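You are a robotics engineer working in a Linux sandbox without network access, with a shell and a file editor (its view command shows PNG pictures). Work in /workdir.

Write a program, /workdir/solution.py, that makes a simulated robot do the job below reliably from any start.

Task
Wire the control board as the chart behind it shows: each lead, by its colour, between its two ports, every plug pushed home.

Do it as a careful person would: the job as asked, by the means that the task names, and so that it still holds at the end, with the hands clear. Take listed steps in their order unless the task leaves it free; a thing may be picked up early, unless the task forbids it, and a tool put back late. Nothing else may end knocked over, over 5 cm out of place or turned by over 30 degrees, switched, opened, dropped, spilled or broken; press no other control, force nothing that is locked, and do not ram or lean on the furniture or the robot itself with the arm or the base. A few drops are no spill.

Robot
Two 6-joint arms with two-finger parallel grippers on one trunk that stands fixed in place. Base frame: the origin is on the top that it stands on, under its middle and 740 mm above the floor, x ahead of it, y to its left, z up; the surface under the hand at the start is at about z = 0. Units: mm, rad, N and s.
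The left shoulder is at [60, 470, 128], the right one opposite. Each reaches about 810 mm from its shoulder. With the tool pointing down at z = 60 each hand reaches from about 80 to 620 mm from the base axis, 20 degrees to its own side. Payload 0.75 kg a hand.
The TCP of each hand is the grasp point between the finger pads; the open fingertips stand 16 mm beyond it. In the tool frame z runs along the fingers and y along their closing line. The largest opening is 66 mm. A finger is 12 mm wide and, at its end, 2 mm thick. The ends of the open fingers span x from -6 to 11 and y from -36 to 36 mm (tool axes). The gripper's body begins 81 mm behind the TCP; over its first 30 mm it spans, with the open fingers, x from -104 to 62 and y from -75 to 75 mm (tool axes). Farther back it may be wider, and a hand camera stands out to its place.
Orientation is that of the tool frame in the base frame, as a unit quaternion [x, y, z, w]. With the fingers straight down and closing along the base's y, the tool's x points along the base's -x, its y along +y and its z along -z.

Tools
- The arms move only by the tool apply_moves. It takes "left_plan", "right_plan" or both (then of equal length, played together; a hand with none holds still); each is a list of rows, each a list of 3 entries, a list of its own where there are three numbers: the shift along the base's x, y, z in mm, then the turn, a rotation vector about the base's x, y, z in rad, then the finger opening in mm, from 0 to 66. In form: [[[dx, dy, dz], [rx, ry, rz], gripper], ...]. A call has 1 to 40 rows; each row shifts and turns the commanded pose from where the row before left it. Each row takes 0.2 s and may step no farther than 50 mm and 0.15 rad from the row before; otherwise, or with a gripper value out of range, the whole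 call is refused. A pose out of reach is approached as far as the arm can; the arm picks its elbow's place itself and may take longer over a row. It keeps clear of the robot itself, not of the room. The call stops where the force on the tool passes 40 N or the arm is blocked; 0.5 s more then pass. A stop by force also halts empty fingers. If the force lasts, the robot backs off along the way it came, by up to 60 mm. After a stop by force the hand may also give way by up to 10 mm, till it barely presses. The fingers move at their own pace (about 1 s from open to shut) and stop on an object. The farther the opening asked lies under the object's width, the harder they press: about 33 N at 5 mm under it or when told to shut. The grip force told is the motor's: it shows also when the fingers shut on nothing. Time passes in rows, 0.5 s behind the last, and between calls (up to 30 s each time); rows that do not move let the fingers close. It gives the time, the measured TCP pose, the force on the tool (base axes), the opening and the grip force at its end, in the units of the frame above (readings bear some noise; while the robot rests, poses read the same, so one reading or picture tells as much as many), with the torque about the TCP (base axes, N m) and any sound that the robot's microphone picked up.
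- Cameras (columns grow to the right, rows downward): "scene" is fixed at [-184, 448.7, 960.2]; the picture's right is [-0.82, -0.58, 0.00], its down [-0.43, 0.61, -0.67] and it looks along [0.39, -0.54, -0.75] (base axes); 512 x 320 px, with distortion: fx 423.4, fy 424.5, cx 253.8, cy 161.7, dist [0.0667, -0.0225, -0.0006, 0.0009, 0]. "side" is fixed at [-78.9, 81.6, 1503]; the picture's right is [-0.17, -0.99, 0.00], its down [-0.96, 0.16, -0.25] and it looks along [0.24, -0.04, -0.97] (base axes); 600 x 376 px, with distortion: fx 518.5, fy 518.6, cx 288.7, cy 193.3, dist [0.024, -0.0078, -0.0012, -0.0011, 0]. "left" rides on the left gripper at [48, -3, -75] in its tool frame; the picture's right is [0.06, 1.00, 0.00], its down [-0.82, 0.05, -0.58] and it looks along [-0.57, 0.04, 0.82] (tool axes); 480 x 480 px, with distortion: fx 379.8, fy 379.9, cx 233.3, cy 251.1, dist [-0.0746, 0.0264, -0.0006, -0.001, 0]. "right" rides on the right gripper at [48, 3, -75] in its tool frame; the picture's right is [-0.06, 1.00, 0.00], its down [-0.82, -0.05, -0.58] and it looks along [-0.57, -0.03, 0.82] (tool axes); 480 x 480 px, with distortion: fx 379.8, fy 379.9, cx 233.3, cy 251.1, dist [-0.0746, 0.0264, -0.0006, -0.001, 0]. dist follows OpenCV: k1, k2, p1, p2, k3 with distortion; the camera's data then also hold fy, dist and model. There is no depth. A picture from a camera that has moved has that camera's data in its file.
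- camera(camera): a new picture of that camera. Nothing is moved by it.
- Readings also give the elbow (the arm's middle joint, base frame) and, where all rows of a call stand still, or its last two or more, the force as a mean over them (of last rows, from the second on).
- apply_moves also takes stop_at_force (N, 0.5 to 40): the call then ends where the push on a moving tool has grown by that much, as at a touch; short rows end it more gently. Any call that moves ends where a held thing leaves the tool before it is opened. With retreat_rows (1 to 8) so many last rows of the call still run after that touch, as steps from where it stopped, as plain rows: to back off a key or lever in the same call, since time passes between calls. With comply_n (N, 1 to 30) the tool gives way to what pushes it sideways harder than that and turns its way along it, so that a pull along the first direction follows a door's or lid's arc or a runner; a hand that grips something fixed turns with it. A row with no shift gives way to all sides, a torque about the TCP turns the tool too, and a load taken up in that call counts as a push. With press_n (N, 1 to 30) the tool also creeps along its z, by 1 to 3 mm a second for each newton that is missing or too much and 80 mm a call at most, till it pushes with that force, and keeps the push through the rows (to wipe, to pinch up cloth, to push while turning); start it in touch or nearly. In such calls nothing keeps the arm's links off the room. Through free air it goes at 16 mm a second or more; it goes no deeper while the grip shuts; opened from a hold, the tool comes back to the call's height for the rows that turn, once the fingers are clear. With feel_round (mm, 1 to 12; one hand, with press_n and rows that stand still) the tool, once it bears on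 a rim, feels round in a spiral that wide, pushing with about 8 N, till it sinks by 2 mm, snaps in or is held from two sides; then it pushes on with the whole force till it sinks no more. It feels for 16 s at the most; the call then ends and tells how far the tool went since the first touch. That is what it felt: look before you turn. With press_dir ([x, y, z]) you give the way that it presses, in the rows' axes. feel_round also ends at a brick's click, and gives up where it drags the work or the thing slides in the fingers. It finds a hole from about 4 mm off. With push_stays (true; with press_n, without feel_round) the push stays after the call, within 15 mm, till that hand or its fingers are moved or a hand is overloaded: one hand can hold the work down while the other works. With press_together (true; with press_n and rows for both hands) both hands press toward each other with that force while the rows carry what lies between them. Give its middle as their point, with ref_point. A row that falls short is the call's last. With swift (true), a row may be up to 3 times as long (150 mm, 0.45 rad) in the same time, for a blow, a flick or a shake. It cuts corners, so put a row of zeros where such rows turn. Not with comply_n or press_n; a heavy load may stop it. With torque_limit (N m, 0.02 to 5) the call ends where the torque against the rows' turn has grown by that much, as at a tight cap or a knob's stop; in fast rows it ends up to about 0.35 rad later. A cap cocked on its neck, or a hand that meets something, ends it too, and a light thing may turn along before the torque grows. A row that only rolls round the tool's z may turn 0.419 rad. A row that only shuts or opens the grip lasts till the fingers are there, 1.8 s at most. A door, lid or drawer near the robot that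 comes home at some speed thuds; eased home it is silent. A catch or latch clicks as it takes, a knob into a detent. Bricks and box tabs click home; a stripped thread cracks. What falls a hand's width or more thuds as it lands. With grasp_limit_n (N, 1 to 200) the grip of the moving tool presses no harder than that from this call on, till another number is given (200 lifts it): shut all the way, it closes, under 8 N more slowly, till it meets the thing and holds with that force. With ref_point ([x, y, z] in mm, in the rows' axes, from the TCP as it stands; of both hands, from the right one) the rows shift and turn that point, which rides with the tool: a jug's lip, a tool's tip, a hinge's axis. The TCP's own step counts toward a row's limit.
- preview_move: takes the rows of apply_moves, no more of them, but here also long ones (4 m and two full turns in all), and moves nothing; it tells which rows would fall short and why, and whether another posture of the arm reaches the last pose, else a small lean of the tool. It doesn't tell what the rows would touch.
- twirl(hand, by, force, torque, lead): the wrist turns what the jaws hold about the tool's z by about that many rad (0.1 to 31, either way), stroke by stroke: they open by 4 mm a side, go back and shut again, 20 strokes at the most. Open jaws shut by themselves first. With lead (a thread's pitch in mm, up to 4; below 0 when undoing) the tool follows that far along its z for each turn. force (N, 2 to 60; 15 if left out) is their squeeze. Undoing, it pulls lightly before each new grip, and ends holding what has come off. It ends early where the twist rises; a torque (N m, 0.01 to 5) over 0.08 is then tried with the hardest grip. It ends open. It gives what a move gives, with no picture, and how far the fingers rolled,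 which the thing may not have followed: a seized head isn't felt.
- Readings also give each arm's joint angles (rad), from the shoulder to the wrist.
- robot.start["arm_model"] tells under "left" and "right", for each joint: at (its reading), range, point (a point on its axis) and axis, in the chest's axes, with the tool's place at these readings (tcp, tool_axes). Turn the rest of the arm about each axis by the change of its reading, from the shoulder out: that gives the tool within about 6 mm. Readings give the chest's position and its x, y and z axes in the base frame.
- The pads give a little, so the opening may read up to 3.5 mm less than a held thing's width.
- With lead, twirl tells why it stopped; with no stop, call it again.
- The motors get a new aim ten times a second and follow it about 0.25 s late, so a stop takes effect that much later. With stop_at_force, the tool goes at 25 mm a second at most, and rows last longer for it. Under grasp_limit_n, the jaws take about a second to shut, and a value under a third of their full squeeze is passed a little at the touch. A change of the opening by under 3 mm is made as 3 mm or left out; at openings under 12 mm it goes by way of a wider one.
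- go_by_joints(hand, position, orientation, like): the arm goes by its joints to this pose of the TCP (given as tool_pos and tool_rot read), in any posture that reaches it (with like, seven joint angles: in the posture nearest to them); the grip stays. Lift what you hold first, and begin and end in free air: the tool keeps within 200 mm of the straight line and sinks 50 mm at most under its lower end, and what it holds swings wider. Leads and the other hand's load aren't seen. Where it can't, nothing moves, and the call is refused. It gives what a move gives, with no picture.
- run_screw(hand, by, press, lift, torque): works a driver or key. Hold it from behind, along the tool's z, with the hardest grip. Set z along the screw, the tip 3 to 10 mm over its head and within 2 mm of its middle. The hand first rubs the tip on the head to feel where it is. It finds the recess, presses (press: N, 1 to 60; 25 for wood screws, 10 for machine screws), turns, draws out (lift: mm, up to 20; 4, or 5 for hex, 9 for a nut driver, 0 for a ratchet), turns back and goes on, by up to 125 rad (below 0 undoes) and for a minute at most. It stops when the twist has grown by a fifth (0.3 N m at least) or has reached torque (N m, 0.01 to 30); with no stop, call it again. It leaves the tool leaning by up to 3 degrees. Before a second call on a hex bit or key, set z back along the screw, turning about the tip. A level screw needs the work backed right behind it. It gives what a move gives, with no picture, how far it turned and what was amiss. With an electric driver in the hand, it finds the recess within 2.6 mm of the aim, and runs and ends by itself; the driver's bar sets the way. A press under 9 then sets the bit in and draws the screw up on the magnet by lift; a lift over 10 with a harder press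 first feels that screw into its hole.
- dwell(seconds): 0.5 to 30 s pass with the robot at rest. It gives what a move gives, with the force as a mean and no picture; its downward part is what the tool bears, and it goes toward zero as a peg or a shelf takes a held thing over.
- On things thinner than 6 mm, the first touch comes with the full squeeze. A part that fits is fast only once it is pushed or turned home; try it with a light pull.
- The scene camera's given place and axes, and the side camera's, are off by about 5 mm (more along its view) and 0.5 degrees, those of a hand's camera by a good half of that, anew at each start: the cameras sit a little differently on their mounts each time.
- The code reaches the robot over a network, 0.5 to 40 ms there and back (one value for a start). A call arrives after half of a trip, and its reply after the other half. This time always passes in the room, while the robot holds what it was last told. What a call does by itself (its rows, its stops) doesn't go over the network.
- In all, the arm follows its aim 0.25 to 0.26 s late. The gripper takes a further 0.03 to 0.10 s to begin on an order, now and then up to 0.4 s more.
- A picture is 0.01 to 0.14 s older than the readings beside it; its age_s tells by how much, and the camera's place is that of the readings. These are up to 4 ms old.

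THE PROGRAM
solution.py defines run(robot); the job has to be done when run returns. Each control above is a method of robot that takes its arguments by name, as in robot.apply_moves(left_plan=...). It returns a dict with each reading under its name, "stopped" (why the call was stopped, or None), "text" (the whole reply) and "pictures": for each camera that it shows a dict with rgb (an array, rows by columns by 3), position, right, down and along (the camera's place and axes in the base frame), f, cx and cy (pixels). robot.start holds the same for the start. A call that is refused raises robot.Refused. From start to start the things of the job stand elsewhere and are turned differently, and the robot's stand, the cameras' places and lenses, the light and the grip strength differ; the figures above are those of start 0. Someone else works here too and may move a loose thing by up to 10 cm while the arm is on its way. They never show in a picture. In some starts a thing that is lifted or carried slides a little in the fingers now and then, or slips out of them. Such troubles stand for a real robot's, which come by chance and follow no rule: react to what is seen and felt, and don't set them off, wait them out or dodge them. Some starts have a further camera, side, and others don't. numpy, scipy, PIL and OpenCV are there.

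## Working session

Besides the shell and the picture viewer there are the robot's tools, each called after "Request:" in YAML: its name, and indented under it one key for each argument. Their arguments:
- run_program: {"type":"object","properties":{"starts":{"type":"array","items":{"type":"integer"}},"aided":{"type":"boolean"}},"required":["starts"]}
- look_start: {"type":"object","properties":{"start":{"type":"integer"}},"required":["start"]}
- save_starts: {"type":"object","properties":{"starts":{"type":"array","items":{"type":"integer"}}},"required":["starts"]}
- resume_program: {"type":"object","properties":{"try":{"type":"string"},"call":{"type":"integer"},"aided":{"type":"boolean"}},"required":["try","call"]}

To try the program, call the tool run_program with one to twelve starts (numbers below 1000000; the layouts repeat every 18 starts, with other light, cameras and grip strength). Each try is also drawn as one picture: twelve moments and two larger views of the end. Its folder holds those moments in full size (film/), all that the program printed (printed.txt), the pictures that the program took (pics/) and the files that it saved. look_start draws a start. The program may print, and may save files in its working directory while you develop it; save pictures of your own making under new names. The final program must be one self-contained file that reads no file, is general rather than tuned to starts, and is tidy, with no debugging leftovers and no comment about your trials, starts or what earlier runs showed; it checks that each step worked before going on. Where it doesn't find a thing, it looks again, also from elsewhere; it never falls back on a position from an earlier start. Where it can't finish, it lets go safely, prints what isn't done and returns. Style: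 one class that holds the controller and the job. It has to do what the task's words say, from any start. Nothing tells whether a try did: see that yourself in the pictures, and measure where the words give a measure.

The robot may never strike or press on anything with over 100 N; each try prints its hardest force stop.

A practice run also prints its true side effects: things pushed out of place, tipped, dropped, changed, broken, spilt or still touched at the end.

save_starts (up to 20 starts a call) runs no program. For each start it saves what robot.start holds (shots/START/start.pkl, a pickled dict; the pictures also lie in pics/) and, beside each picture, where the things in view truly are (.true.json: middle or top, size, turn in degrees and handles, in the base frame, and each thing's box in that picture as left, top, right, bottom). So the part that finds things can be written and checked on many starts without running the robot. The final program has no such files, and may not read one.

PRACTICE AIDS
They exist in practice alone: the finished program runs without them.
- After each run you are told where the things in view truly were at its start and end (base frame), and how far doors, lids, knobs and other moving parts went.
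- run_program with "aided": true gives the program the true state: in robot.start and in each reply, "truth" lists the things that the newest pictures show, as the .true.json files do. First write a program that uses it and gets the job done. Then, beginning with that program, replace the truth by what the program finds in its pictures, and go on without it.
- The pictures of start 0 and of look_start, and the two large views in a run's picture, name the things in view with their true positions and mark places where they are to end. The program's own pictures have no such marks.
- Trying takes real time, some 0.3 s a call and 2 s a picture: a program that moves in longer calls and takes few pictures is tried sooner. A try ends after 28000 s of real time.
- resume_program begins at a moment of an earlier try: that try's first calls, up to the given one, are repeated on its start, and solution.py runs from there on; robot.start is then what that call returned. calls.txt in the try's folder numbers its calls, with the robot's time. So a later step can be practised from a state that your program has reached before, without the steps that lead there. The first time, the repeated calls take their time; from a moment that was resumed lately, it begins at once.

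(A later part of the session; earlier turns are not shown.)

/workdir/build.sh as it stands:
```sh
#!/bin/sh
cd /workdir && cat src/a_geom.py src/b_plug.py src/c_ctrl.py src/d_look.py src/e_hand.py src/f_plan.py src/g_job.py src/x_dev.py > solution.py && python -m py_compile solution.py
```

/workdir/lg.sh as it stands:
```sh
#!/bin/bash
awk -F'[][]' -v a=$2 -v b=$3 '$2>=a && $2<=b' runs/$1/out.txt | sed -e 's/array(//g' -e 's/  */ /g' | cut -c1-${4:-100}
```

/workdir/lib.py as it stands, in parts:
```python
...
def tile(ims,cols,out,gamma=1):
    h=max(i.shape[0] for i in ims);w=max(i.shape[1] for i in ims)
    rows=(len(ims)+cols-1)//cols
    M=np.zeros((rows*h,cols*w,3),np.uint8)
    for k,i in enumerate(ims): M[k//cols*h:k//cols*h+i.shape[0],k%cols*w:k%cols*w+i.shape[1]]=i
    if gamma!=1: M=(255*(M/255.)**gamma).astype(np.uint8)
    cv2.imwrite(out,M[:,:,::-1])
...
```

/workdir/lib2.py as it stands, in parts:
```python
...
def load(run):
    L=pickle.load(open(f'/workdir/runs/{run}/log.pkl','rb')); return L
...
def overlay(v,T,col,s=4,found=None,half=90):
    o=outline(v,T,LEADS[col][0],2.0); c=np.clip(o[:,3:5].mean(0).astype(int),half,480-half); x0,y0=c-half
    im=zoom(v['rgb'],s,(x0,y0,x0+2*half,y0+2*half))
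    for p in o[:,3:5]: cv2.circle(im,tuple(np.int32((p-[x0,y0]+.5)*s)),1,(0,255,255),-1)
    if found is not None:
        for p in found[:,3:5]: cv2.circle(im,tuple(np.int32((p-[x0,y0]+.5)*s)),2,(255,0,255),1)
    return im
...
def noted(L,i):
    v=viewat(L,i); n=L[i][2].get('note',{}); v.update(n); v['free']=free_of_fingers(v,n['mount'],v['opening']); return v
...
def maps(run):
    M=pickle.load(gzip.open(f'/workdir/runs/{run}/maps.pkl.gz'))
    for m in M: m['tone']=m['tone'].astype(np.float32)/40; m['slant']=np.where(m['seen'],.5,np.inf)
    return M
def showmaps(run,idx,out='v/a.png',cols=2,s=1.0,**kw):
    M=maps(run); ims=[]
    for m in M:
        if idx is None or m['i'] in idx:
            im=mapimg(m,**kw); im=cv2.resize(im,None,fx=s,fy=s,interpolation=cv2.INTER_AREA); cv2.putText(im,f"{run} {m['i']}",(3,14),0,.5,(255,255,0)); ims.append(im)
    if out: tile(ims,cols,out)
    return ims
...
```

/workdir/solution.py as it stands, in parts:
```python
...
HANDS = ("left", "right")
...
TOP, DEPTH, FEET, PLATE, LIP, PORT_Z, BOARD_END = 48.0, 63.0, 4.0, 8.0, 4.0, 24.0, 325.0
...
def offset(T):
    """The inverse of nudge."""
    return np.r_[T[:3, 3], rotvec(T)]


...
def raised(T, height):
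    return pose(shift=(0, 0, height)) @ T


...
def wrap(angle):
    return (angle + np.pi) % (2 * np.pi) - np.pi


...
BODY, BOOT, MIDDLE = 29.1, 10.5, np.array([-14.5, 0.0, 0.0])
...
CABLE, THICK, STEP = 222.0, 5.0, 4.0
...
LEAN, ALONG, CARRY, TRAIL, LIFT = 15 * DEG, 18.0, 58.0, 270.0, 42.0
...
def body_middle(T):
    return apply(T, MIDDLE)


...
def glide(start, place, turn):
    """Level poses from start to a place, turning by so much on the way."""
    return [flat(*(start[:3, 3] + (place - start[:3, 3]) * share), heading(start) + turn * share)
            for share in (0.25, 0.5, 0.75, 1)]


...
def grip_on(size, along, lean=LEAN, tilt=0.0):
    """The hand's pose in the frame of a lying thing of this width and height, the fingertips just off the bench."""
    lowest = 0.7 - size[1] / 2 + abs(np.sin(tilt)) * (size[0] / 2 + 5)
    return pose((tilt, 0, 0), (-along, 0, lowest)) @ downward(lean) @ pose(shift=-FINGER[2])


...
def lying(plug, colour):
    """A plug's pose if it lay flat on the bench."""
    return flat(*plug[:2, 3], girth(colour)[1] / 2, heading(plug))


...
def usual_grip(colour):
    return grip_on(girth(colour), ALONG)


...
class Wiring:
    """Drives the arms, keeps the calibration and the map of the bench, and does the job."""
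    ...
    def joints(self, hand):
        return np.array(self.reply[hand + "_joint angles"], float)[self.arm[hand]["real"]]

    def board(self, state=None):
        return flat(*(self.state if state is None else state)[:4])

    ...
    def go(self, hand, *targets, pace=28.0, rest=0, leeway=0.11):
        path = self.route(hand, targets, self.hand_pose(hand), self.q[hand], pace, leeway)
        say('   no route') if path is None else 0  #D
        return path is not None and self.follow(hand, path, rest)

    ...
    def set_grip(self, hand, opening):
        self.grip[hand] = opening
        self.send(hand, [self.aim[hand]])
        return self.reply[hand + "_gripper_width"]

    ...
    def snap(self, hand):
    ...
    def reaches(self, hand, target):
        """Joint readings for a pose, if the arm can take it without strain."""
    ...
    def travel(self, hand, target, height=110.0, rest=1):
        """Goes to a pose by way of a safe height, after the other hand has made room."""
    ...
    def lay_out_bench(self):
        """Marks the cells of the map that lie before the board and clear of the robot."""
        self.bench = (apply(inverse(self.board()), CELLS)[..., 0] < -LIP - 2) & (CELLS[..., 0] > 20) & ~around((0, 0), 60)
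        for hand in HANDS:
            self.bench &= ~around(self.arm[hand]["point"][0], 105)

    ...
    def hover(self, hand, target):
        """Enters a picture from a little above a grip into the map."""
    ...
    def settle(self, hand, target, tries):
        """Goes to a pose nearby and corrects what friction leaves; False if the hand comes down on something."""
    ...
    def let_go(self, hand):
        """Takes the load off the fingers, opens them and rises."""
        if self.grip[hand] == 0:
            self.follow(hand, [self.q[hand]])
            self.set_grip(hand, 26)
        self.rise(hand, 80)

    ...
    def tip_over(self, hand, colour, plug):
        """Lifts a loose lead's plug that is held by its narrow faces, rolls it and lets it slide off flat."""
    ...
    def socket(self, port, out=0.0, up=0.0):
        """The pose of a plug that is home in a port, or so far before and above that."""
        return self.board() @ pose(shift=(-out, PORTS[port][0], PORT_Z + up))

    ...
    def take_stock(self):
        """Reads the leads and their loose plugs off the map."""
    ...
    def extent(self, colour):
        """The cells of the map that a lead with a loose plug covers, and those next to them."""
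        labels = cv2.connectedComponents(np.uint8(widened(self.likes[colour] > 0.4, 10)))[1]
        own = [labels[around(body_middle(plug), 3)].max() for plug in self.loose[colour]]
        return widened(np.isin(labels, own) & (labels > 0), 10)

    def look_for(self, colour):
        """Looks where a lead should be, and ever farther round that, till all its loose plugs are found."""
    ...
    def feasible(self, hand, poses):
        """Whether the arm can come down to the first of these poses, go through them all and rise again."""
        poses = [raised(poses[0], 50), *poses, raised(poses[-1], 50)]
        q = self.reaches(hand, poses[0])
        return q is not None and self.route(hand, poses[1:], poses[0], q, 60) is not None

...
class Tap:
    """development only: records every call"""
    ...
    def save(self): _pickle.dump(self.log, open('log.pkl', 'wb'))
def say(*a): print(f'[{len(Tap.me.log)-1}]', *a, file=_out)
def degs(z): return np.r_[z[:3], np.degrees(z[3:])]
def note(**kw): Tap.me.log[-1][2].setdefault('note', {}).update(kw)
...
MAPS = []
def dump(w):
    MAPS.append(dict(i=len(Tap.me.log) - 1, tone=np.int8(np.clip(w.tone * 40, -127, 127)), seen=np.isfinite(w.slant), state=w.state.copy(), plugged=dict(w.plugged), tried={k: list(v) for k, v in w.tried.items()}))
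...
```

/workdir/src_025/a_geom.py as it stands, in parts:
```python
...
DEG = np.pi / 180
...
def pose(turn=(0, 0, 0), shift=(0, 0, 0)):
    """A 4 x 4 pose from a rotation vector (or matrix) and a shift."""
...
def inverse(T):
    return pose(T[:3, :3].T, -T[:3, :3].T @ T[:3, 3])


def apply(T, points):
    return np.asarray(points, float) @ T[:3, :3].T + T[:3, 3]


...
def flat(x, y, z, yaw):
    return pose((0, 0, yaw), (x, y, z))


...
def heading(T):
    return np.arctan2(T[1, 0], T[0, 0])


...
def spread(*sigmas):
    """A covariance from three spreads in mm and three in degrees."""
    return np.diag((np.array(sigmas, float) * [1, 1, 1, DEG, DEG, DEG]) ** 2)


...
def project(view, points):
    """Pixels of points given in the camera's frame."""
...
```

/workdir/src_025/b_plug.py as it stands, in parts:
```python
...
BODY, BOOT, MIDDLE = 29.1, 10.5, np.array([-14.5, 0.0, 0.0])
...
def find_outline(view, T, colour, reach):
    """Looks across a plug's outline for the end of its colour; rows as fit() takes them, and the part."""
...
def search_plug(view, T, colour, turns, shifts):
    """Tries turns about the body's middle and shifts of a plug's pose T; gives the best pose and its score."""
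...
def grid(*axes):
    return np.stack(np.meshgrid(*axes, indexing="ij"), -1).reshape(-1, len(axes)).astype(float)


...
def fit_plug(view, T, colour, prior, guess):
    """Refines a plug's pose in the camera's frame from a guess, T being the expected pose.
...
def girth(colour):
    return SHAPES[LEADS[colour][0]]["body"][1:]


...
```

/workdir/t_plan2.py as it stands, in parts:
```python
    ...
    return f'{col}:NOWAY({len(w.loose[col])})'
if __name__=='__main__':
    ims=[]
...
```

```bash
cd /workdir && python -c "
from lib2 import *
M=maps('026_start60'); print([m['i'] for m in M][:40])
a=showmaps('026_start60',[354,377,376,375,378,736,773,805,843,922,960],out=None,x0=-290,x1=20,y0=-300,y1=300,s=0.65)
tile(a,4,'v/a.png')
L=load('026_start63')
for i in (1095,1128,1148,1303):
    for j in range(i,0,-1):
        t=L[j][2].get('truth')
        if t and any(x['name']=='yellow plug' for x in t): print(j,[{k:x[k] for k in x if k not in ('box','name','boxes')} for x in t if x['name']=='yellow plug']); break
"
```

```text
[58, 90, 127, 165, 185, 216, 234, 250, 266, 284, 323, 354, 379, 418, 438, 475, 522, 544, 591, 607, 644, 701, 736, 773, 775, 777, 779, 781, 783, 805, 823, 843, 848, 882, 902, 922, 929, 932, 939, 960]
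1095 [{'centre': [200.0, -99.0, 9.0], 'size': [16.0, 13.0, 51.0], 'yaw': -81.0, 'tilt': 86, 'foot_top_z': [-1.0, 18.0]}, {'centre': [215.0, -343.0, 7.0], 'size': [16.0, 13.0, 51.0], 'yaw': -162.0, 'tilt': 90, 'foot_top_z': [0.0, 13.0]}]
1128 [{'centre': [227.0, -12.0, 9.0], 'size': [16.0, 13.0, 51.0], 'yaw': -175.0, 'tilt': 90, 'foot_top_z': [0.0, 19.0]}, {'centre': [357.0, -171.0, 24.0], 'size': [16.0, 13.0, 51.0], 'yaw': -91.0, 'tilt': 89, 'foot_top_z': [17.0, 31.0]}]
1148 [{'centre': [221.0, -8.0, 8.0], 'size': [16.0, 13.0, 51.0], 'yaw': -87.0, 'tilt': 88, 'foot_top_z': [0.0, 17.0]}, {'centre': [357.0, -171.0, 24.0], 'size': [16.0, 13.0, 51.0], 'yaw': -91.0, 'tilt': 90, 'foot_top_z': [17.0, 31.0]}]
1303 [{'centre': [222.0, 5.0, 8.0], 'size': [16.0, 13.0, 51.0], 'yaw': -83.0, 'tilt': 89, 'foot_top_z': [0.0, 17.0]}, {'centre': [357.0, -171.0, 24.0], 'size': [16.0, 13.0, 51.0], 'yaw': -91.0, 'tilt': 91, 'foot_top_z': [17.0, 31.0]}]
```

View /workdir/v/a.png

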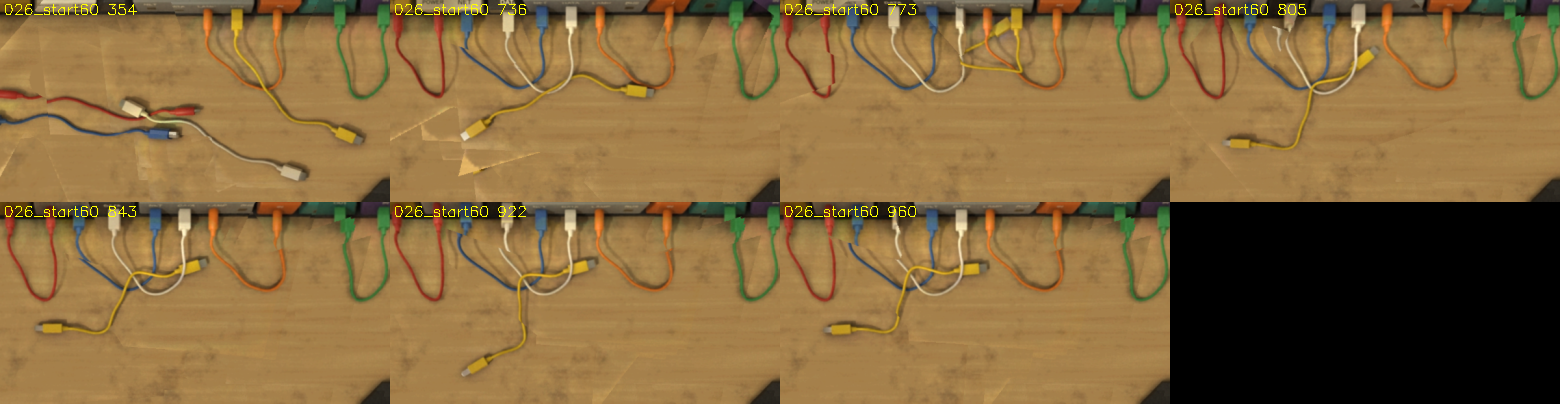

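```bash
cd /workdir && cat > t_roll.py <<'EOF'
from lib2 import *
def roll_scores(view,colour,plug):
    w,h=girth(colour); out=[]
    for roll in np.arange(-90,90,15)*DEG:
        z=(abs(np.sin(roll))*(w-3.7)+abs(np.cos(roll))*(h-3.7))/2+1.85
        T=inverse(view['eye'])@flat(*plug[:2,3],z,heading(plug))@pose((roll,0,0))
        level=inverse(view['eye'])@flat(*plug[:2,3],z,heading(plug))
        best=(-1,None)
        for yaw in (-4,0,4):
          for dx,dy in grid((-2,0,2),(-2,0,2)):
            g,s=search_plug(view,level@pose(shift=(dx,dy,0))@pose(shift=MIDDLE)@flat(0,0,0,yaw*DEG)@pose(shift=-MIDDLE)@pose((roll,0,0)),colour,np.zeros((1,3)),np.zeros((1,3)))
            if s>best[0]: best=(s,g)
        T,share=fit_plug(view,best[1],colour,spread(3,3,3,1,6,4),best[1])
        rows=find_outline(view,T,colour,2); res=np.sum((project(view,apply(T,rows[:,:3]))-rows[:,3:5])*rows[:,5:7],1)
        out.append((roll/DEG,share,np.mean(np.minimum(res**2,2))**.5,np.sum(np.abs(res)<.6),T))
    return out
if __name__=='__main__':
    ims=[]
    for a in sys.argv[1:]:
        run,lo,hi=a.split(':'); L=load(run)
        for i in range(int(lo),int(hi)):
            if L[i][2].get('note',{}).get('stage')=='lying':
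                v=noted(L,i); plug=v['eye']@v['plug']; o=roll_scores(v,v['col'],plug); b=max(o,key=lambda x:x[3])
                t=[x['foot_top_z'] for x in v['truth'] or [] if x['name']==v['col']+' plug' and np.hypot(*(np.array(x['centre'][:2])-plug[:2,3]))<40]
                print(i,round(v['eye'][2,3]),t,round(b[0]),[x[3] for x in o].__repr__().replace('np.int64','').replace('(','').replace(')',''))
                im=overlay(v,b[4],v['col'],2,None,66); cv2.putText(im,f'{i} {b[0]:.0f}',(3,14),0,.5,(255,255,0)); ims.append(im)
    tile(ims,6,'v/a.png')
EOF
python t_roll.py 026_start63:1095:1104 026_start63:1128:1152 026_start63:914:945 026_start57:609:634
```

```text
1097 136 [[0.0, 13.0]] 0 [40, 48, 34, 8, 17, 56, 88, 23, 7, 16, 46, 37]
1099 101 [[0.0, 13.0]] 0 [43, 53, 51, 27, 34, 48, 98, 50, 32, 28, 42, 28]
1102 82 [[0.0, 13.0]] 0 [43, 57, 52, 26, 35, 43, 96, 50, 43, 34, 37, 36]
1130 128 [[0.0, 19.0]] -75 [22, 72, 22, 17, 21, 21, 35, 14, 19, 14, 14, 33]
1132 93 [[0.0, 19.0]] -75 [24, 80, 7, 14, 10, 28, 35, 36, 18, 9, 28, 21]
1136 73 [[0.0, 19.0]] -75 [7, 42, 12, 12, 12, 13, 28, 27, 16, 8, 22, 19]
1150 131 [[0.0, 17.0]] -90 [71, 24, 13, 13, 26, 19, 30, 20, 28, 28, 16, 33]
916 137 [] 30 [12, 21, 32, 60, 57, 37, 19, 48, 83, 56, 25, 13]
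918 100 [] 30 [25, 15, 41, 62, 54, 43, 22, 55, 92, 62, 42, 13]
923 82 [] 30 [28, 17, 54, 50, 51, 40, 29, 39, 87, 56, 41, 18]
939 135 [] 30 [27, 20, 41, 48, 53, 35, 25, 46, 63, 62, 31, 18]
941 102 [] 45 [26, 14, 57, 52, 49, 37, 25, 51, 70, 71, 26, 22]
611 131 [] -90 [69, 40, 15, 27, 15, 16, 31, 15, 19, 25, 12, 29]
613 99 [] -90 [57, 27, 29, 23, 21, 26, 35, 9, 20, 20, 25, 27]
616 81 [] -90 [46, 22, 26, 27, 20, 18, 41, 21, 23, 21, 19, 26]
628 132 [] -90 [65, 35, 14, 25, 26, 20, 35, 23, 23, 30, 17, 23]
632 131 [] -90 [65, 31, 14, 28, 28, 19, 38, 20, 21, 26, 18, 31]
```

View /workdir/v/a.png

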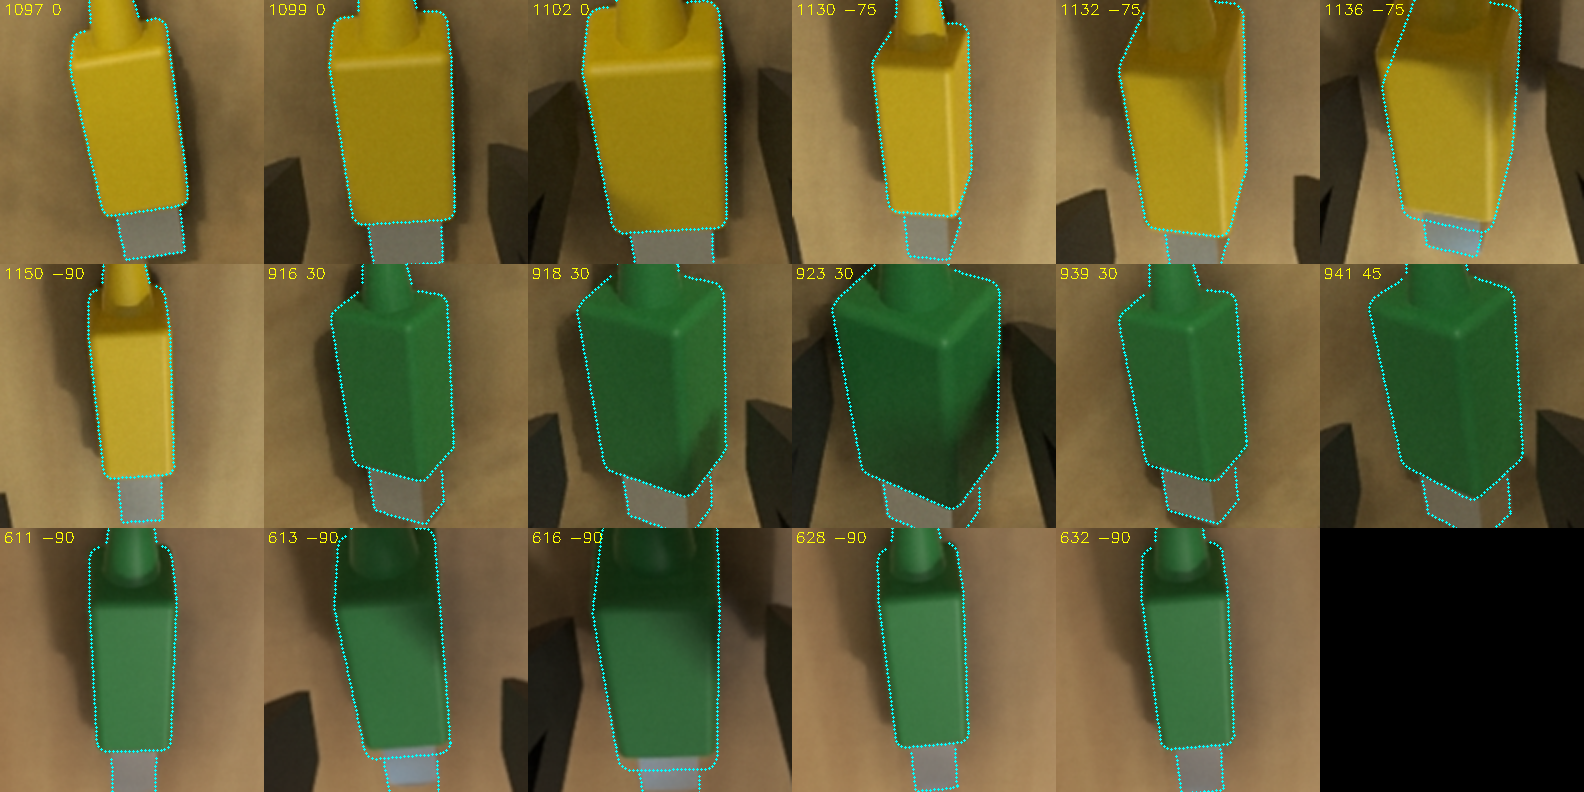

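```bash
cd /workdir && grep -n '^609 \|^1128 ' runs/026_start57/calls.txt runs/026_start63/calls.txt; cat > src/h_resume.py <<'EOF'


def restore(robot):
    import gzip, glob
    now = robot.start
    name, idx = [(n, i) for n, i in SOURCES if any(l.startswith(f'{i} ') and abs(float(l.split()[1]) - now['t']) < 3 for l in open(f'/workdir/runs/{n}/calls.txt'))][0]
    L = _pickle.load(open(f'/workdir/runs/{name}/log.pkl', 'rb')); m = [m for m in _pickle.load(gzip.open(f'/workdir/runs/{name}/maps.pkl.gz')) if m['i'] == idx][0]
    tap = Tap(robot); tap.start = L[0][2]; tap.log[0] = L[0]
    w = Wiring(tap); w.reply = now; w.state = m['state']; w.located = True; w.doubt *= 0.02
    for h in HANDS:
        n = [r['note'] for c, k, r in L[:idx + 1] if c == 'camera' and k['camera'] == h][-1]
        w.mount[h] = n['mount']; w.q[h] = w.joints(h); w.aim[h] = n['aim'] if h == L[idx][1].get('camera') else w.q[h].copy(); w.grip[h] = round(now[h + '_gripper_width'])
    w.chart = dict(red=[0, 1], blue=[2, 4], white=[3, 5], orange=[6, 8], yellow=[7, 9], green=[10, 11]); w.plugged = dict(m['plugged']); w.latched = set(w.plugged)
    w.lay_out_bench(); w.tone = (m['tone'] / np.float32(40)).astype(np.float32); w.slant = np.where(m['seen'], 0.5, np.inf); w.take_stock()
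    return tap, w, name
def run(robot):
    import gzip, traceback
    tap, w, name = restore(robot)
    try:
        experiment(w, name); say('END')
    except Exception as e:
        say('CRASH', repr(e), ' '.join(f'{f.name}:{f.lineno}' for f in traceback.extract_tb(e.__traceback__)))
    tap.save()
    with gzip.open('maps.pkl.gz', 'wb', 1) as f: _pickle.dump(MAPS, f)
def roll_scores(view, colour, plug):
    w, h = girth(colour); out = []
    for roll in np.arange(-90, 90, 15) * DEG:
        z = (abs(np.sin(roll)) * (w - 3.7) + abs(np.cos(roll)) * (h - 3.7)) / 2 + 1.85
        level = inverse(view['eye']) @ flat(*plug[:2, 3], z, heading(plug))
        g, s = max((search_plug(view, level @ pose(shift=MIDDLE) @ flat(0, 0, 0, yaw * DEG) @ pose(shift=-MIDDLE) @ pose((roll, 0, 0)), colour, np.zeros((1, 3)),
                                grid(np.arange(-9, 10, 1.5), np.arange(-4, 4.1, 1), [0]) @ pose((roll, 0, 0))[:3, :3]) for yaw in (-8, -4, 0, 4, 8)), key=lambda x: x[1])
        T, share = fit_plug(view, g, colour, spread(3, 3, 3, 5, 6, 4), g)
        rows = find_outline(view, T, colour, 2)
        if len(rows) == 0: continue
        res = np.sum((project(view, apply(T, rows[:, :3])) - rows[:, 3:5]) * rows[:, 5:7], 1)
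        out.append((int(np.sum(np.abs(res) < .6)), T))
    return max(out, key=lambda x: x[0])
def measure(w, colour, hand, tag):
    w.stale |= w.extent(colour); w.look_for(colour); dump(w); plug = w.loose[colour][0]
    for flip in (0, np.pi):
        if w.reaches(hand, raised(plug @ flat(0, 0, 0, flip) @ usual_grip(colour), 50)) is not None: break
    view = w.hover(hand, plug @ pose(shift=MIDDLE) @ flat(0, 0, 0, flip) @ pose(shift=-MIDDLE) @ usual_grip(colour)); n, T = roll_scores(view, colour, plug); note(plug=T, col=colour, stage=tag); T = view['eye'] @ T
    roll = np.arctan2(T[2, 1], T[2, 2])
    say('* ' + tag, 'roll', round(roll / DEG), 'n', n, degs(offset(inverse(w.board()) @ lying(T, colour)))[[0, 1, 5]], 'z', round(body_middle(T)[2], 1), 't', w.reply['t'])
    return lying(T, colour), roll
def take(w, colour, hand, plug, tilt=0):
    w.grip[hand] = 26; grip = grip_on(girth(colour), ALONG, LEAN, tilt)
    ok = all(w.settle(hand, raised(plug @ grip, over), tries) for over, tries in ((18, 1), (7, 1), (0, 3)))
    say('* take', ok, w.set_grip(hand, 0)); return grip
EOF
cat > src/e15.py <<'EOF'
SOURCES = [('026_start57', 609), ('026_start63', 1128)]
def twist(w, hand, colour, plug, roll, wait, release):
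    grip = take(w, colour, hand, plug); start = raised(plug, 36 if abs(roll) < 60 else 95)
    for back, yaw in sorted(grid((0, 20, 40), (0, 30, -30, 60, -60)), key=lambda p: p[0] + abs(p[1])):
        place = pose(shift=-back * w.board()[:3, 0]) @ start @ flat(0, 0, 0, yaw * DEG)
        path = [start @ grip, place @ grip, place @ pose((roll / 2 * DEG, 0, 0)) @ grip, place @ pose((roll * DEG, 0, 0)) @ grip]
        x, _, z = apply(inverse(w.board()) @ path[-1], grid((-104, 62), (-75, 75), (-81, -200))).T
        if np.all((x < -45) | (z > TOP + 12)) and w.feasible(hand, path):
            say('* twist', roll, back, yaw, w.go(hand, *path, pace=15))
            w.robot.dwell(seconds=wait); w.go(hand, *path[::-1], raised(plug, 3) @ grip, pace=15); break
    else: say('* no twist', roll)
    w.let_go(hand)
def experiment(w, name):
    colour, hand = {'026_start57': 'green', '026_start63': 'yellow'}[name], 'right'
    plug, roll = measure(w, colour, hand, 'start')
    for r, wait in ((55, 1), (55, 29), (-55, 29), (90, 1), (-90, 1), (90, 29), (-90, 29)):
        twist(w, hand, colour, plug, r, wait, 0); plug, roll = measure(w, colour, hand, f'after {r} {wait}')
EOF
./build.sh && cat src/h_resume.py src/e15.py >> solution.py && python -c "import solution" && rm -f out.txt
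```

```text
runs/026_start57/calls.txt:609:609 1028.5 s camera
runs/026_start57/calls.txt:1128:1128 1967.4 s apply_moves
runs/026_start63/calls.txt:609:609 1085.2 s apply_moves
runs/026_start63/calls.txt:1128:1128 2058.1 s camera
```

Request:
resume_program:
  try: "026_start57"
  call: 609
  aided: true

```text
start 57: the program ran to its end; ended at 1324 s after 102 calls; force stops 0; side effects: none; picture: runs/027_start57/film.png
truly, at the start (base frame, mm): red lead middle [330.0, 20.0, 3.0]; red plug middle [380.0, 141.0, 6.0], turned -22.0 degrees; red plug middle [281.0, -101.0, 6.0], turned 158.0 degrees; blue lead middle [161.0, -51.0, 3.0]; blue plug middle [138.0, 79.0, 7.0], turned 10.0 degrees; blue plug middle [185.0, -182.0, 7.0], turned -170.0 degrees; white lead middle [363.0, 85.0, 4.0]; white plug middle [354.0, 217.0, 6.0], turned 7.0 degrees; white plug middle [384.0, -43.0, 6.0], turned -173.0 degrees; orange lead middle [361.0, -260.0, 3.0]; orange plug middle [362.0, -130.0, 6.0], turned 0.0 degrees; orange plug middle [360.0, -391.0, 6.0], turned 180.0 degrees; yellow lead middle [322.0, -302.0, 3.0]; yellow plug middle [321.0, -170.0, 7.0], turned 0.0 degrees; yellow plug middle [323.0, -435.0, 7.0], turned -180.0 degrees; green lead middle [373.0, -389.0, 3.0]
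truly, at the end (base frame, mm): red lead middle [338.0, 92.0, 15.0]; red plug middle [405.0, 141.0, 24.0], turned -88.0 degrees; red plug middle [406.0, 83.0, 24.0], turned -88.0 degrees; blue lead middle [185.0, -200.0, 3.0]; blue plug middle [176.0, -69.0, 7.0], turned 8.0 degrees; blue plug middle [186.0, -333.0, 7.0], turned -179.0 degrees; white lead middle [342.0, -99.0, 21.0]; white plug middle [404.0, -22.0, 24.0], turned -78.0 degrees; white plug middle [404.0, -123.0, 24.0], turned -78.0 degrees; orange lead middle [310.0, -366.0, 8.0]; orange plug middle [301.0, -237.0, 6.0], turned -164.0 degrees; orange plug middle [274.0, -488.0, 6.0], turned -22.0 degrees; yellow lead middle [338.0, -269.0, 15.0]; yellow plug middle [408.0, -203.0, 24.0], turned -90.0 degrees; yellow plug middle [407.0, -321.0, 24.0], turned -91.0 degrees; green lead middle [243.0, -375.0, 9.0]
```

```bash
cd /workdir; grep '\*\|!!\|CRASH\|no route\|blocked' runs/027_start57/out.txt | cut -c1-130; python -c "
from lib2 import *
showmaps('027_start57',None,x0=-260,x1=20,y0=-400,y1=60,cols=4,s=0.85)"
```

```text
[4] * start roll -89 n 69 [-176.7 -124.1   94.1] z 7.6 t 1038.5
[8] * take True 12.0
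[9] * twist 55 20.0 0.0 True
[18] * after 55 1 roll -90 n 67 [-176.3 -122.4   93.8] z 8.1 t 1067.9
[24] * take True 12.0
[25] * twist 55 20.0 0.0 True
[34] * after 55 29 roll -89 n 64 [-178.3 -122.4   94.8] z 8.0 t 1127.3
[40] * take True 12.0
[40] * no twist -55
[47] * after -55 29 roll -90 n 66 [-178.9 -122.7   95.6] z 8.0 t 1150.4
[53] * take True 12.0
[54]       !! heard: pop, thud
[54] * twist 90 40.0 -60.0 True
[63] * after 90 1 roll 15 n 78 [-189.1 -110.7   46.1] z 7.8 t 1187.8
[67] * take True 15.0
[67] * no twist -90
[74] * after -90 1 roll 8 n 83 [ -91.5 -276.5  -67.3] z 8.7 t 1205.9
[78] * take True 15.3
[79]       !! right OOR: row 29 (row 29: the arm would meet the robot's body; short by 4.0 mm and 0.087 rad)
[79] * twist 90 0.0 30.0 False
[81]       !! right OOR: row 1 (row 1: the arm would meet the robot's body; short by 7.0 mm and 0.052 rad)
[87] * after 90 29 roll 0 n 88 [ -64.5 -269.1  -48.2] z 5.1 t 1260.2
[92] * take True 15.0
[93] * twist -90 40.0 60.0 True
[102] * after -90 29 roll 1 n 82 [-210.  -141.8   66.9] z 5.4 t 1324.1
```

View /workdir/v/a.png

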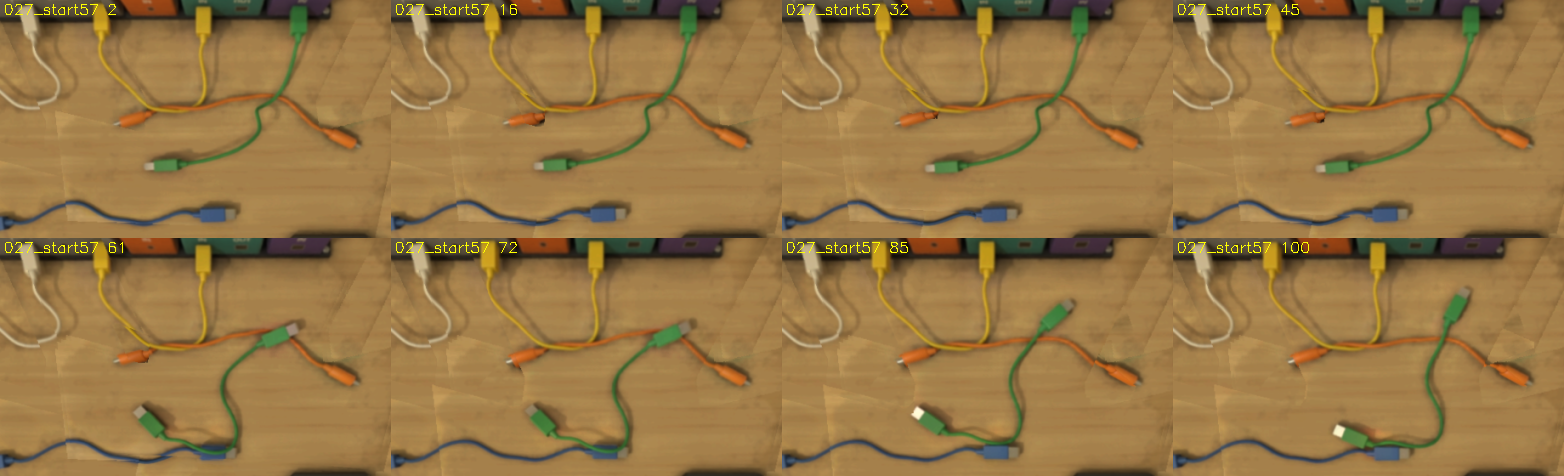

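```bash
cd /workdir && cat > src/e15.py <<'EOF'
SOURCES = [('026_start57', 609), ('026_start63', 1128)]
def knead(w, hand, colour, plug, rolls, push, cycles):
    grip = take(w, colour, hand, plug); start = raised(plug, 36)
    for roll, back, yaw in sorted(grid(rolls, (0, 20, 40), (0, 30, -30)), key=lambda p: p[1] + abs(p[2]) - 2 * abs(p[0])):
        place = pose(shift=-back * w.board()[:3, 0]) @ start @ pose(shift=(-15, 0, max(abs(roll) - 55, 0) * 1.6)) @ flat(0, 0, 0, yaw * DEG)
        end = place @ pose((roll * DEG, 0, 0)) @ grip; pushed = pose(shift=-push * plug[:3, 0]) @ end
        path = [start @ grip, place @ grip, end] + [pushed, end] * cycles
        x, _, z = np.vstack([apply(inverse(w.board()) @ T, grid((-104, 62), (-75, 75), (-81, -200))) for T in (end, pushed)]).T
        if np.all((x < -45) | (z > TOP + 12)) and w.feasible(hand, path):
            say('* knead', roll, back, yaw, w.go(hand, *path[:4], pace=20)); w.snap(hand)
            w.go(hand, *path[4:], path[1], path[0], raised(plug, 3) @ grip, pace=20); break
    else: say('* no knead', rolls)
    w.let_go(hand)
def experiment(w, name):
    colour, hand = {'026_start57': 'green', '026_start63': 'yellow'}[name], 'right'
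    plug, roll = measure(w, colour, hand, 'start')
    for push, cycles in ((130, 1), (130, 2), (170, 2)):
        if abs(roll) < 30 * DEG: break
        knead(w, hand, colour, plug, (55, 70, -55, -70) if abs(roll) > 80 * DEG else -np.sign(roll) * np.array([45, 55, 70]), push, cycles); plug, roll = measure(w, colour, hand, f'after {push} {cycles}')
EOF
./build.sh && cat src/h_resume.py src/e15.py >> solution.py && python -c "import solution" && rm -f out.txt
```

```text
(no output)
```

Request:
resume_program:
  try: "026_start57"
  call: 609

```text
start 57: the program ran to its end; ended at 1144 s after 51 calls; force stops 0; side effects: none; picture: runs/028_start57/film.png
truly, at the start (base frame, mm): red lead middle [330.0, 20.0, 3.0]; red plug middle [380.0, 141.0, 6.0], turned -22.0 degrees; red plug middle [281.0, -101.0, 6.0], turned 158.0 degrees; blue lead middle [161.0, -51.0, 3.0]; blue plug middle [138.0, 79.0, 7.0], turned 10.0 degrees; blue plug middle [185.0, -182.0, 7.0], turned -170.0 degrees; white lead middle [363.0, 85.0, 4.0]; white plug middle [354.0, 217.0, 6.0], turned 7.0 degrees; white plug middle [384.0, -43.0, 6.0], turned -173.0 degrees; orange lead middle [361.0, -260.0, 3.0]; orange plug middle [362.0, -130.0, 6.0], turned 0.0 degrees; orange plug middle [360.0, -391.0, 6.0], turned 180.0 degrees; yellow lead middle [322.0, -302.0, 3.0]; yellow plug middle [321.0, -170.0, 7.0], turned 0.0 degrees; yellow plug middle [323.0, -435.0, 7.0], turned -180.0 degrees; green lead middle [373.0, -389.0, 3.0]
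truly, at the end (base frame, mm): red lead middle [338.0, 92.0, 15.0]; red plug middle [405.0, 141.0, 24.0], turned -88.0 degrees; red plug middle [406.0, 83.0, 24.0], turned -88.0 degrees; blue lead middle [185.0, -200.0, 3.0]; blue plug middle [176.0, -69.0, 7.0], turned 8.0 degrees; blue plug middle [187.0, -332.0, 7.0], turned -178.0 degrees; white lead middle [342.0, -99.0, 21.0]; white plug middle [404.0, -22.0, 24.0], turned -78.0 degrees; white plug middle [404.0, -123.0, 24.0], turned -78.0 degrees; orange lead middle [326.0, -373.0, 7.0]; orange plug middle [361.0, -248.0, 6.0], turned 168.0 degrees; orange plug middle [269.0, -489.0, 6.0], turned -29.0 degrees; yellow lead middle [334.0, -281.0, 10.0]; yellow plug middle [408.0, -203.0, 24.0], turned -90.0 degrees; yellow plug middle [383.0, -366.0, 7.0], turned -101.0 degrees; green lead middle [299.0, -376.0, 17.0]
```

```bash
cd /workdir; R=$(ls runs | tail -1); echo $R; grep '\*\|!!\|CRASH\|no route\|blocked' runs/$R/out.txt | cut -c1-130; python -c "
from lib2 import *
showmaps('$R',None,x0=-260,x1=20,y0=-400,y1=60,cols=4,s=0.85)"
```

```text
028_start57
[4] * start roll -89 n 61 [-176.6 -123.7   94.1] z 8.0 t 1038.4
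[10] * take True 12.0
[11] * knead 70.0 20.0 0.0 True
[20] * after 130 1 roll -89 n 68 [-173.4 -122.9   88.3] z 6.9 t 1071.5
[24] * take True 12.0
[25]       !! heard: pop
[25] * knead 70.0 0.0 30.0 True
[35] * after 130 2 roll -89 n 69 [-171.8 -124.    91.8] z 7.5 t 1107.4
[40] * take True 12.0
[41] * knead 70.0 20.0 0.0 True
[51] * after 170 2 roll -90 n 72 [-169.7 -126.4   84. ] z 6.5 t 1143.8
```

```bash
cd /workdir && ls runs/028_start57/film | head -20; python - <<'EOF'
import cv2,glob
from lib import tile
F=sorted(glob.glob('runs/028_start57/film/*'))
print(cv2.imread(F[0]).shape)
EOF
```

```text
00_1028s.png
01_1028s.png
02_1084s.png
03_1084s.png
04_1084s.png
05_1084s.png
06_1144s.png
07_1144s.png
08_1144s.png
09_1144s.png
10_1144s.png
11_1144s.png
(400, 640, 3)
```

View /workdir/v/a.png

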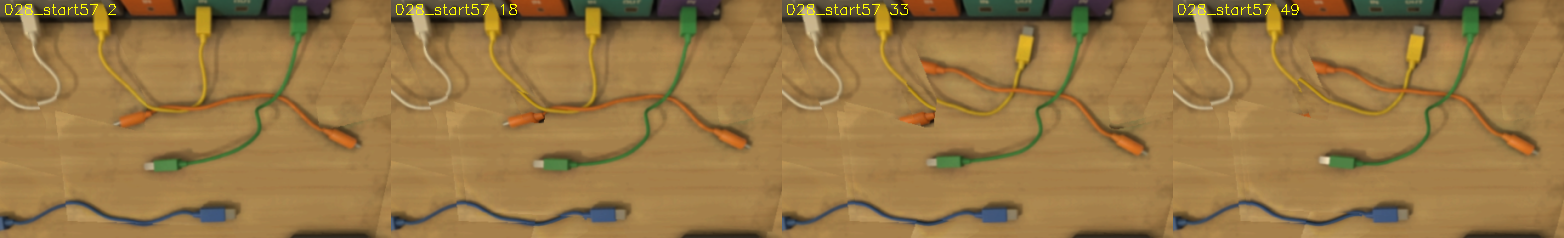

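```bash
cd /workdir && cat > src/e15.py <<'EOF'
SOURCES = [('026_start57', 609), ('026_start63', 1128)]
def relay(w, hand, colour, plug, port, swing, more, short):
    root = w.socket(port) @ flat(-BODY - BOOT, 0, 0, np.pi)
    goal = root @ flat(0, 0, 0, swing * DEG) @ flat(CABLE - short, 0, 0, more * DEG) @ pose(shift=(BOOT + BODY, 0, 0)); goal = lying(goal, colour)
    for flip, lean in ((0, LEAN), (0, 0), (np.pi, LEAN), (np.pi, 0)):
        grip = pose(shift=MIDDLE) @ flat(0, 0, 0, flip) @ grip_on(girth(colour), 4, lean)
        turn = wrap(heading(goal) - heading(root)) - wrap(heading(plug) - heading(root))
        st = [raised(plug, 36)]; st += glide(st[0], raised(goal, 36)[:3, 3], turn)
        path = [T @ grip for T in [plug, *st, raised(goal, 6)]]
        if w.feasible(hand, path): break
    else: say('* no relay', swing, more); return False
    w.grip[hand] = 26; w.travel(hand, raised(path[0], 50))
    ok = all(w.settle(hand, raised(path[0], over), tries) for over, tries in ((18, 1), (7, 1), (0, 3)))
    say('* take', ok, w.set_grip(hand, 0)); w.go(hand, *path[1:], pace=18); w.let_go(hand); return True
def experiment(w, name):
    colour, hand, port = {'026_start57': ('green', 'right', 11), '026_start63': ('yellow', 'right', 9)}[name]
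    plug, roll = measure(w, colour, hand, 'start')
    w.tried[colour].append(('rolled', plug)); w.tried[colour].append(('rolled', plug))
    take(w, colour, hand, plug); w.tip_over(hand, colour, plug); w.let_go(hand); plug, roll = measure(w, colour, hand, 'tipped')
    for swing, more, short in ((-30, 0, 25), (0, 0, 25), (0, 60, 45), (25, 50, 50), (-20, -70, 50), (-50, -60, 40)):
        if relay(w, hand, colour, plug, port, swing, more, short): plug, roll = measure(w, colour, hand, f'after {swing} {more}')
EOF
./build.sh && cat src/h_resume.py src/e15.py >> solution.py && python -c "import solution" && rm -f out.txt
```

```text
(no output)
```

Request:
resume_program:
  try: "026_start57"
  call: 609

```text
start 57: the program ran to its end; ended at 1150 s after 58 calls; force stops 2, the hardest at 50 N; side effects: none; picture: runs/029_start57/film.png
truly, at the start (base frame, mm): red lead middle [330.0, 20.0, 3.0]; red plug middle [380.0, 141.0, 6.0], turned -22.0 degrees; red plug middle [281.0, -101.0, 6.0], turned 158.0 degrees; blue lead middle [161.0, -51.0, 3.0]; blue plug middle [138.0, 79.0, 7.0], turned 10.0 degrees; blue plug middle [185.0, -182.0, 7.0], turned -170.0 degrees; white lead middle [363.0, 85.0, 4.0]; white plug middle [354.0, 217.0, 6.0], turned 7.0 degrees; white plug middle [384.0, -43.0, 6.0], turned -173.0 degrees; orange lead middle [361.0, -260.0, 3.0]; orange plug middle [362.0, -130.0, 6.0], turned 0.0 degrees; orange plug middle [360.0, -391.0, 6.0], turned 180.0 degrees; yellow lead middle [322.0, -302.0, 3.0]; yellow plug middle [321.0, -170.0, 7.0], turned 0.0 degrees; yellow plug middle [323.0, -435.0, 7.0], turned -180.0 degrees; green lead middle [373.0, -389.0, 3.0]
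truly, at the end (base frame, mm): red lead middle [338.0, 92.0, 15.0]; red plug middle [405.0, 141.0, 24.0], turned -88.0 degrees; red plug middle [406.0, 83.0, 24.0], turned -88.0 degrees; blue lead middle [182.0, -201.0, 3.0]; blue plug middle [176.0, -69.0, 7.0], turned 5.0 degrees; blue plug middle [184.0, -333.0, 7.0], turned -179.0 degrees; white lead middle [342.0, -99.0, 21.0]; white plug middle [404.0, -22.0, 24.0], turned -78.0 degrees; white plug middle [404.0, -123.0, 24.0], turned -78.0 degrees; orange lead middle [313.0, -363.0, 7.0]; orange plug middle [299.0, -235.0, 6.0], turned -164.0 degrees; orange plug middle [276.0, -482.0, 6.0], turned -27.0 degrees; yellow lead middle [338.0, -269.0, 15.0]; yellow plug middle [408.0, -203.0, 24.0], turned -90.0 degrees; yellow plug middle [407.0, -321.0, 24.0], turned -91.0 degrees; green lead middle [310.0, -360.0, 18.0]
```

```bash
cd /workdir; R=$(ls runs | tail -1); echo $R; grep '\*\|!!\|CRASH\|no route\|blocked\|tipped' runs/$R/out.txt | cut -c1-130; python -c "
from lib2 import *
showmaps('$R',None,x0=-320,x1=20,y0=-440,y1=20,cols=4,s=0.85)"
```

```text
029_start57
[4] * start roll -90 n 68 [-176.3 -123.5   94.1] z 8.0 t 1038.4
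[8] * take True 12.0
[11]    tipped 55 40.0 0.0
[15] * tipped roll -52 n 74 [-224.3 -143.4  129.3] z 11.7 t 1064.6
[20] * take True 17.7
[21]       !! row 8 (right hand): FORCE at 42 N ; 
[28] * after -30 0 roll -62 n 70 [-242.6 -163.2  140.5] z 17.6 t 1092.6
[28] * no relay 0 0
[28] * no relay 0 60
[28] * no relay 25 50
[31]    blocked [0.3 1.6 4.8] [-4.7, -9.3, 30.9]
[32]       !! row 1 (right hand): FORCE at 50 N ; 
[32] * take False 23.1
[40] * after -20 -70 roll 52 n 70 [-214.5 -185.8  101.3] z 9.6 t 1117.2
[43]    blocked [3.7 0.5 3.7] [2.4, -4.4, 18.0]
[44] * take False 12.0
[58] * after -50 -60 roll -89 n 67 [-144.4  -94.1   84. ] z 7.7 t 1150.5
```

View /workdir/v/a.png

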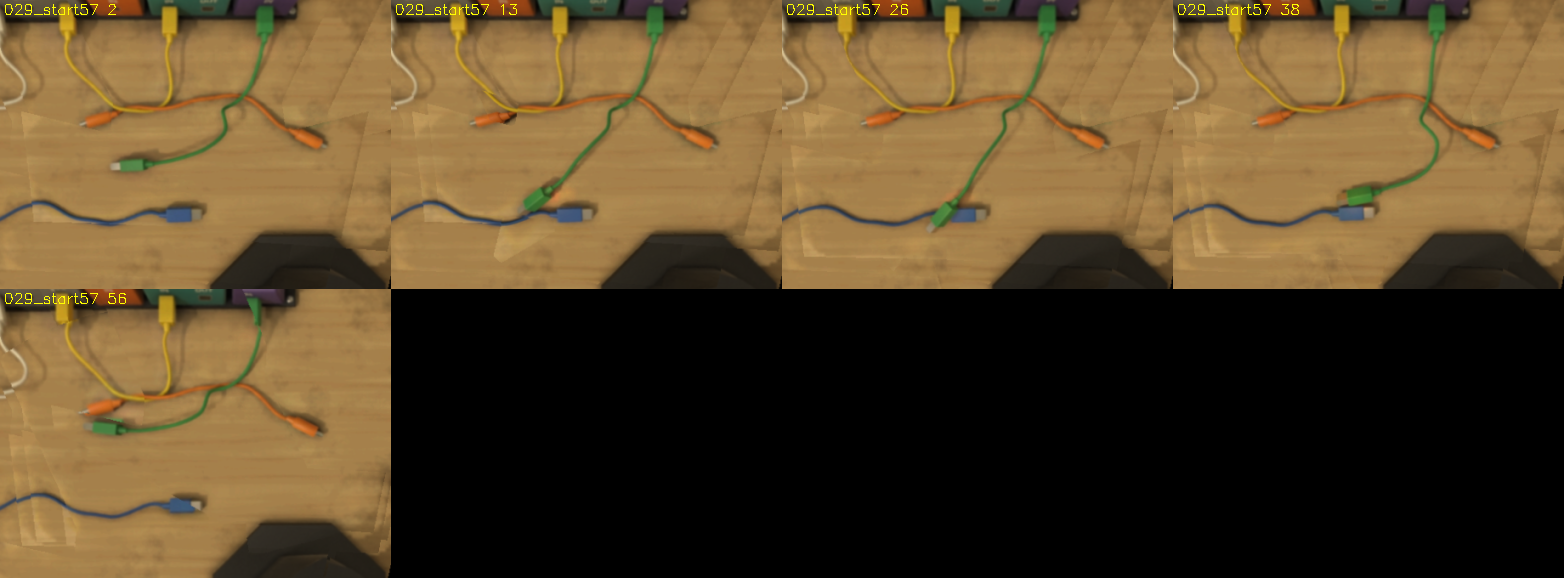

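```bash
cd /workdir && python -c "
from lib2 import *
showmaps('026_start63',[425,459,483,674,707,731,747,770],x0=-300,x1=20,y0=-420,y1=100,cols=4,s=0.75)"; ./lg.sh 026_start63 715 770 130 | grep 'SHIFT\|!!\|drawn'; python - <<'EOF'
from lib2 import *
L=load('026_start63')
for i in range(715,770):
    c,k,r=L[i]
    if c=='apply_moves' and 'right_plan' in k and r['right_gripper_width']<16: print(i,len(k['right_plan']),np.round(r['right_tool_pos']),np.round(r['right_force']))
EOF
```

```text
[715] SHIFT 52 right 16.0 304.5601391644887 [-191.9 -34.1 -121.2 -22.5 -135.1 7.8] 82.01056120257249
[731] SHIFT 195 right 5.0 460.2477234845698 [-110.1 -141.3 -108.3 -178.5 -298.3 -192.3] -176.18554098405417
[749] SHIFT 189 right UNPLUG [-130. -360.]
[755] !! heard: pop
[755] drawn True 15.0
[770] SHIFT 25 left 13.0 281.9143721762531 [-170.2 347.8 -143.5 328.5 -142. 342.9] 84.0
723 1 [181. -32.  17.] [-0. -4.  1.]
724 15 [251. -18.  58.] [-2. -6. -0.]
725 4 [250. -19.  32.] [1. 1. 3.]
726 3 [253. -21.  19.] [1. 1. 2.]
727 1 [252. -21.  18.] [1. 2. 2.]
734 5 [ 262. -140.   34.] [1. 0. 2.]
735 2 [ 262. -138.   25.] [1. 0. 2.]
736 2 [ 262. -138.   17.] [0. 2. 3.]
737 1 [ 262. -139.   16.] [0. 1. 5.]
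738 19 [ 272. -177.   59.] [-4. -5. -0.]
739 4 [ 268. -171.   36.] [2. 1. 3.]
740 3 [ 268. -175.   24.] [-1. -0.  1.]
741 1 [ 268. -175.   24.] [-1.  0.  1.]
754 1 [ 357. -175.   36.] [-1.  2.  8.]
755 9 [ 314. -174.   37.] [ 5.  5. -1.]
756 18 [ 241. -333.   68.] [ 3.  4. -1.]
757 5 [ 242. -340.   38.] [-1.  2.  3.]
758 3 [ 241. -338.   21.] [1. 2. 2.]
759 1 [ 240. -338.   21.] [0. 0. 2.]
```

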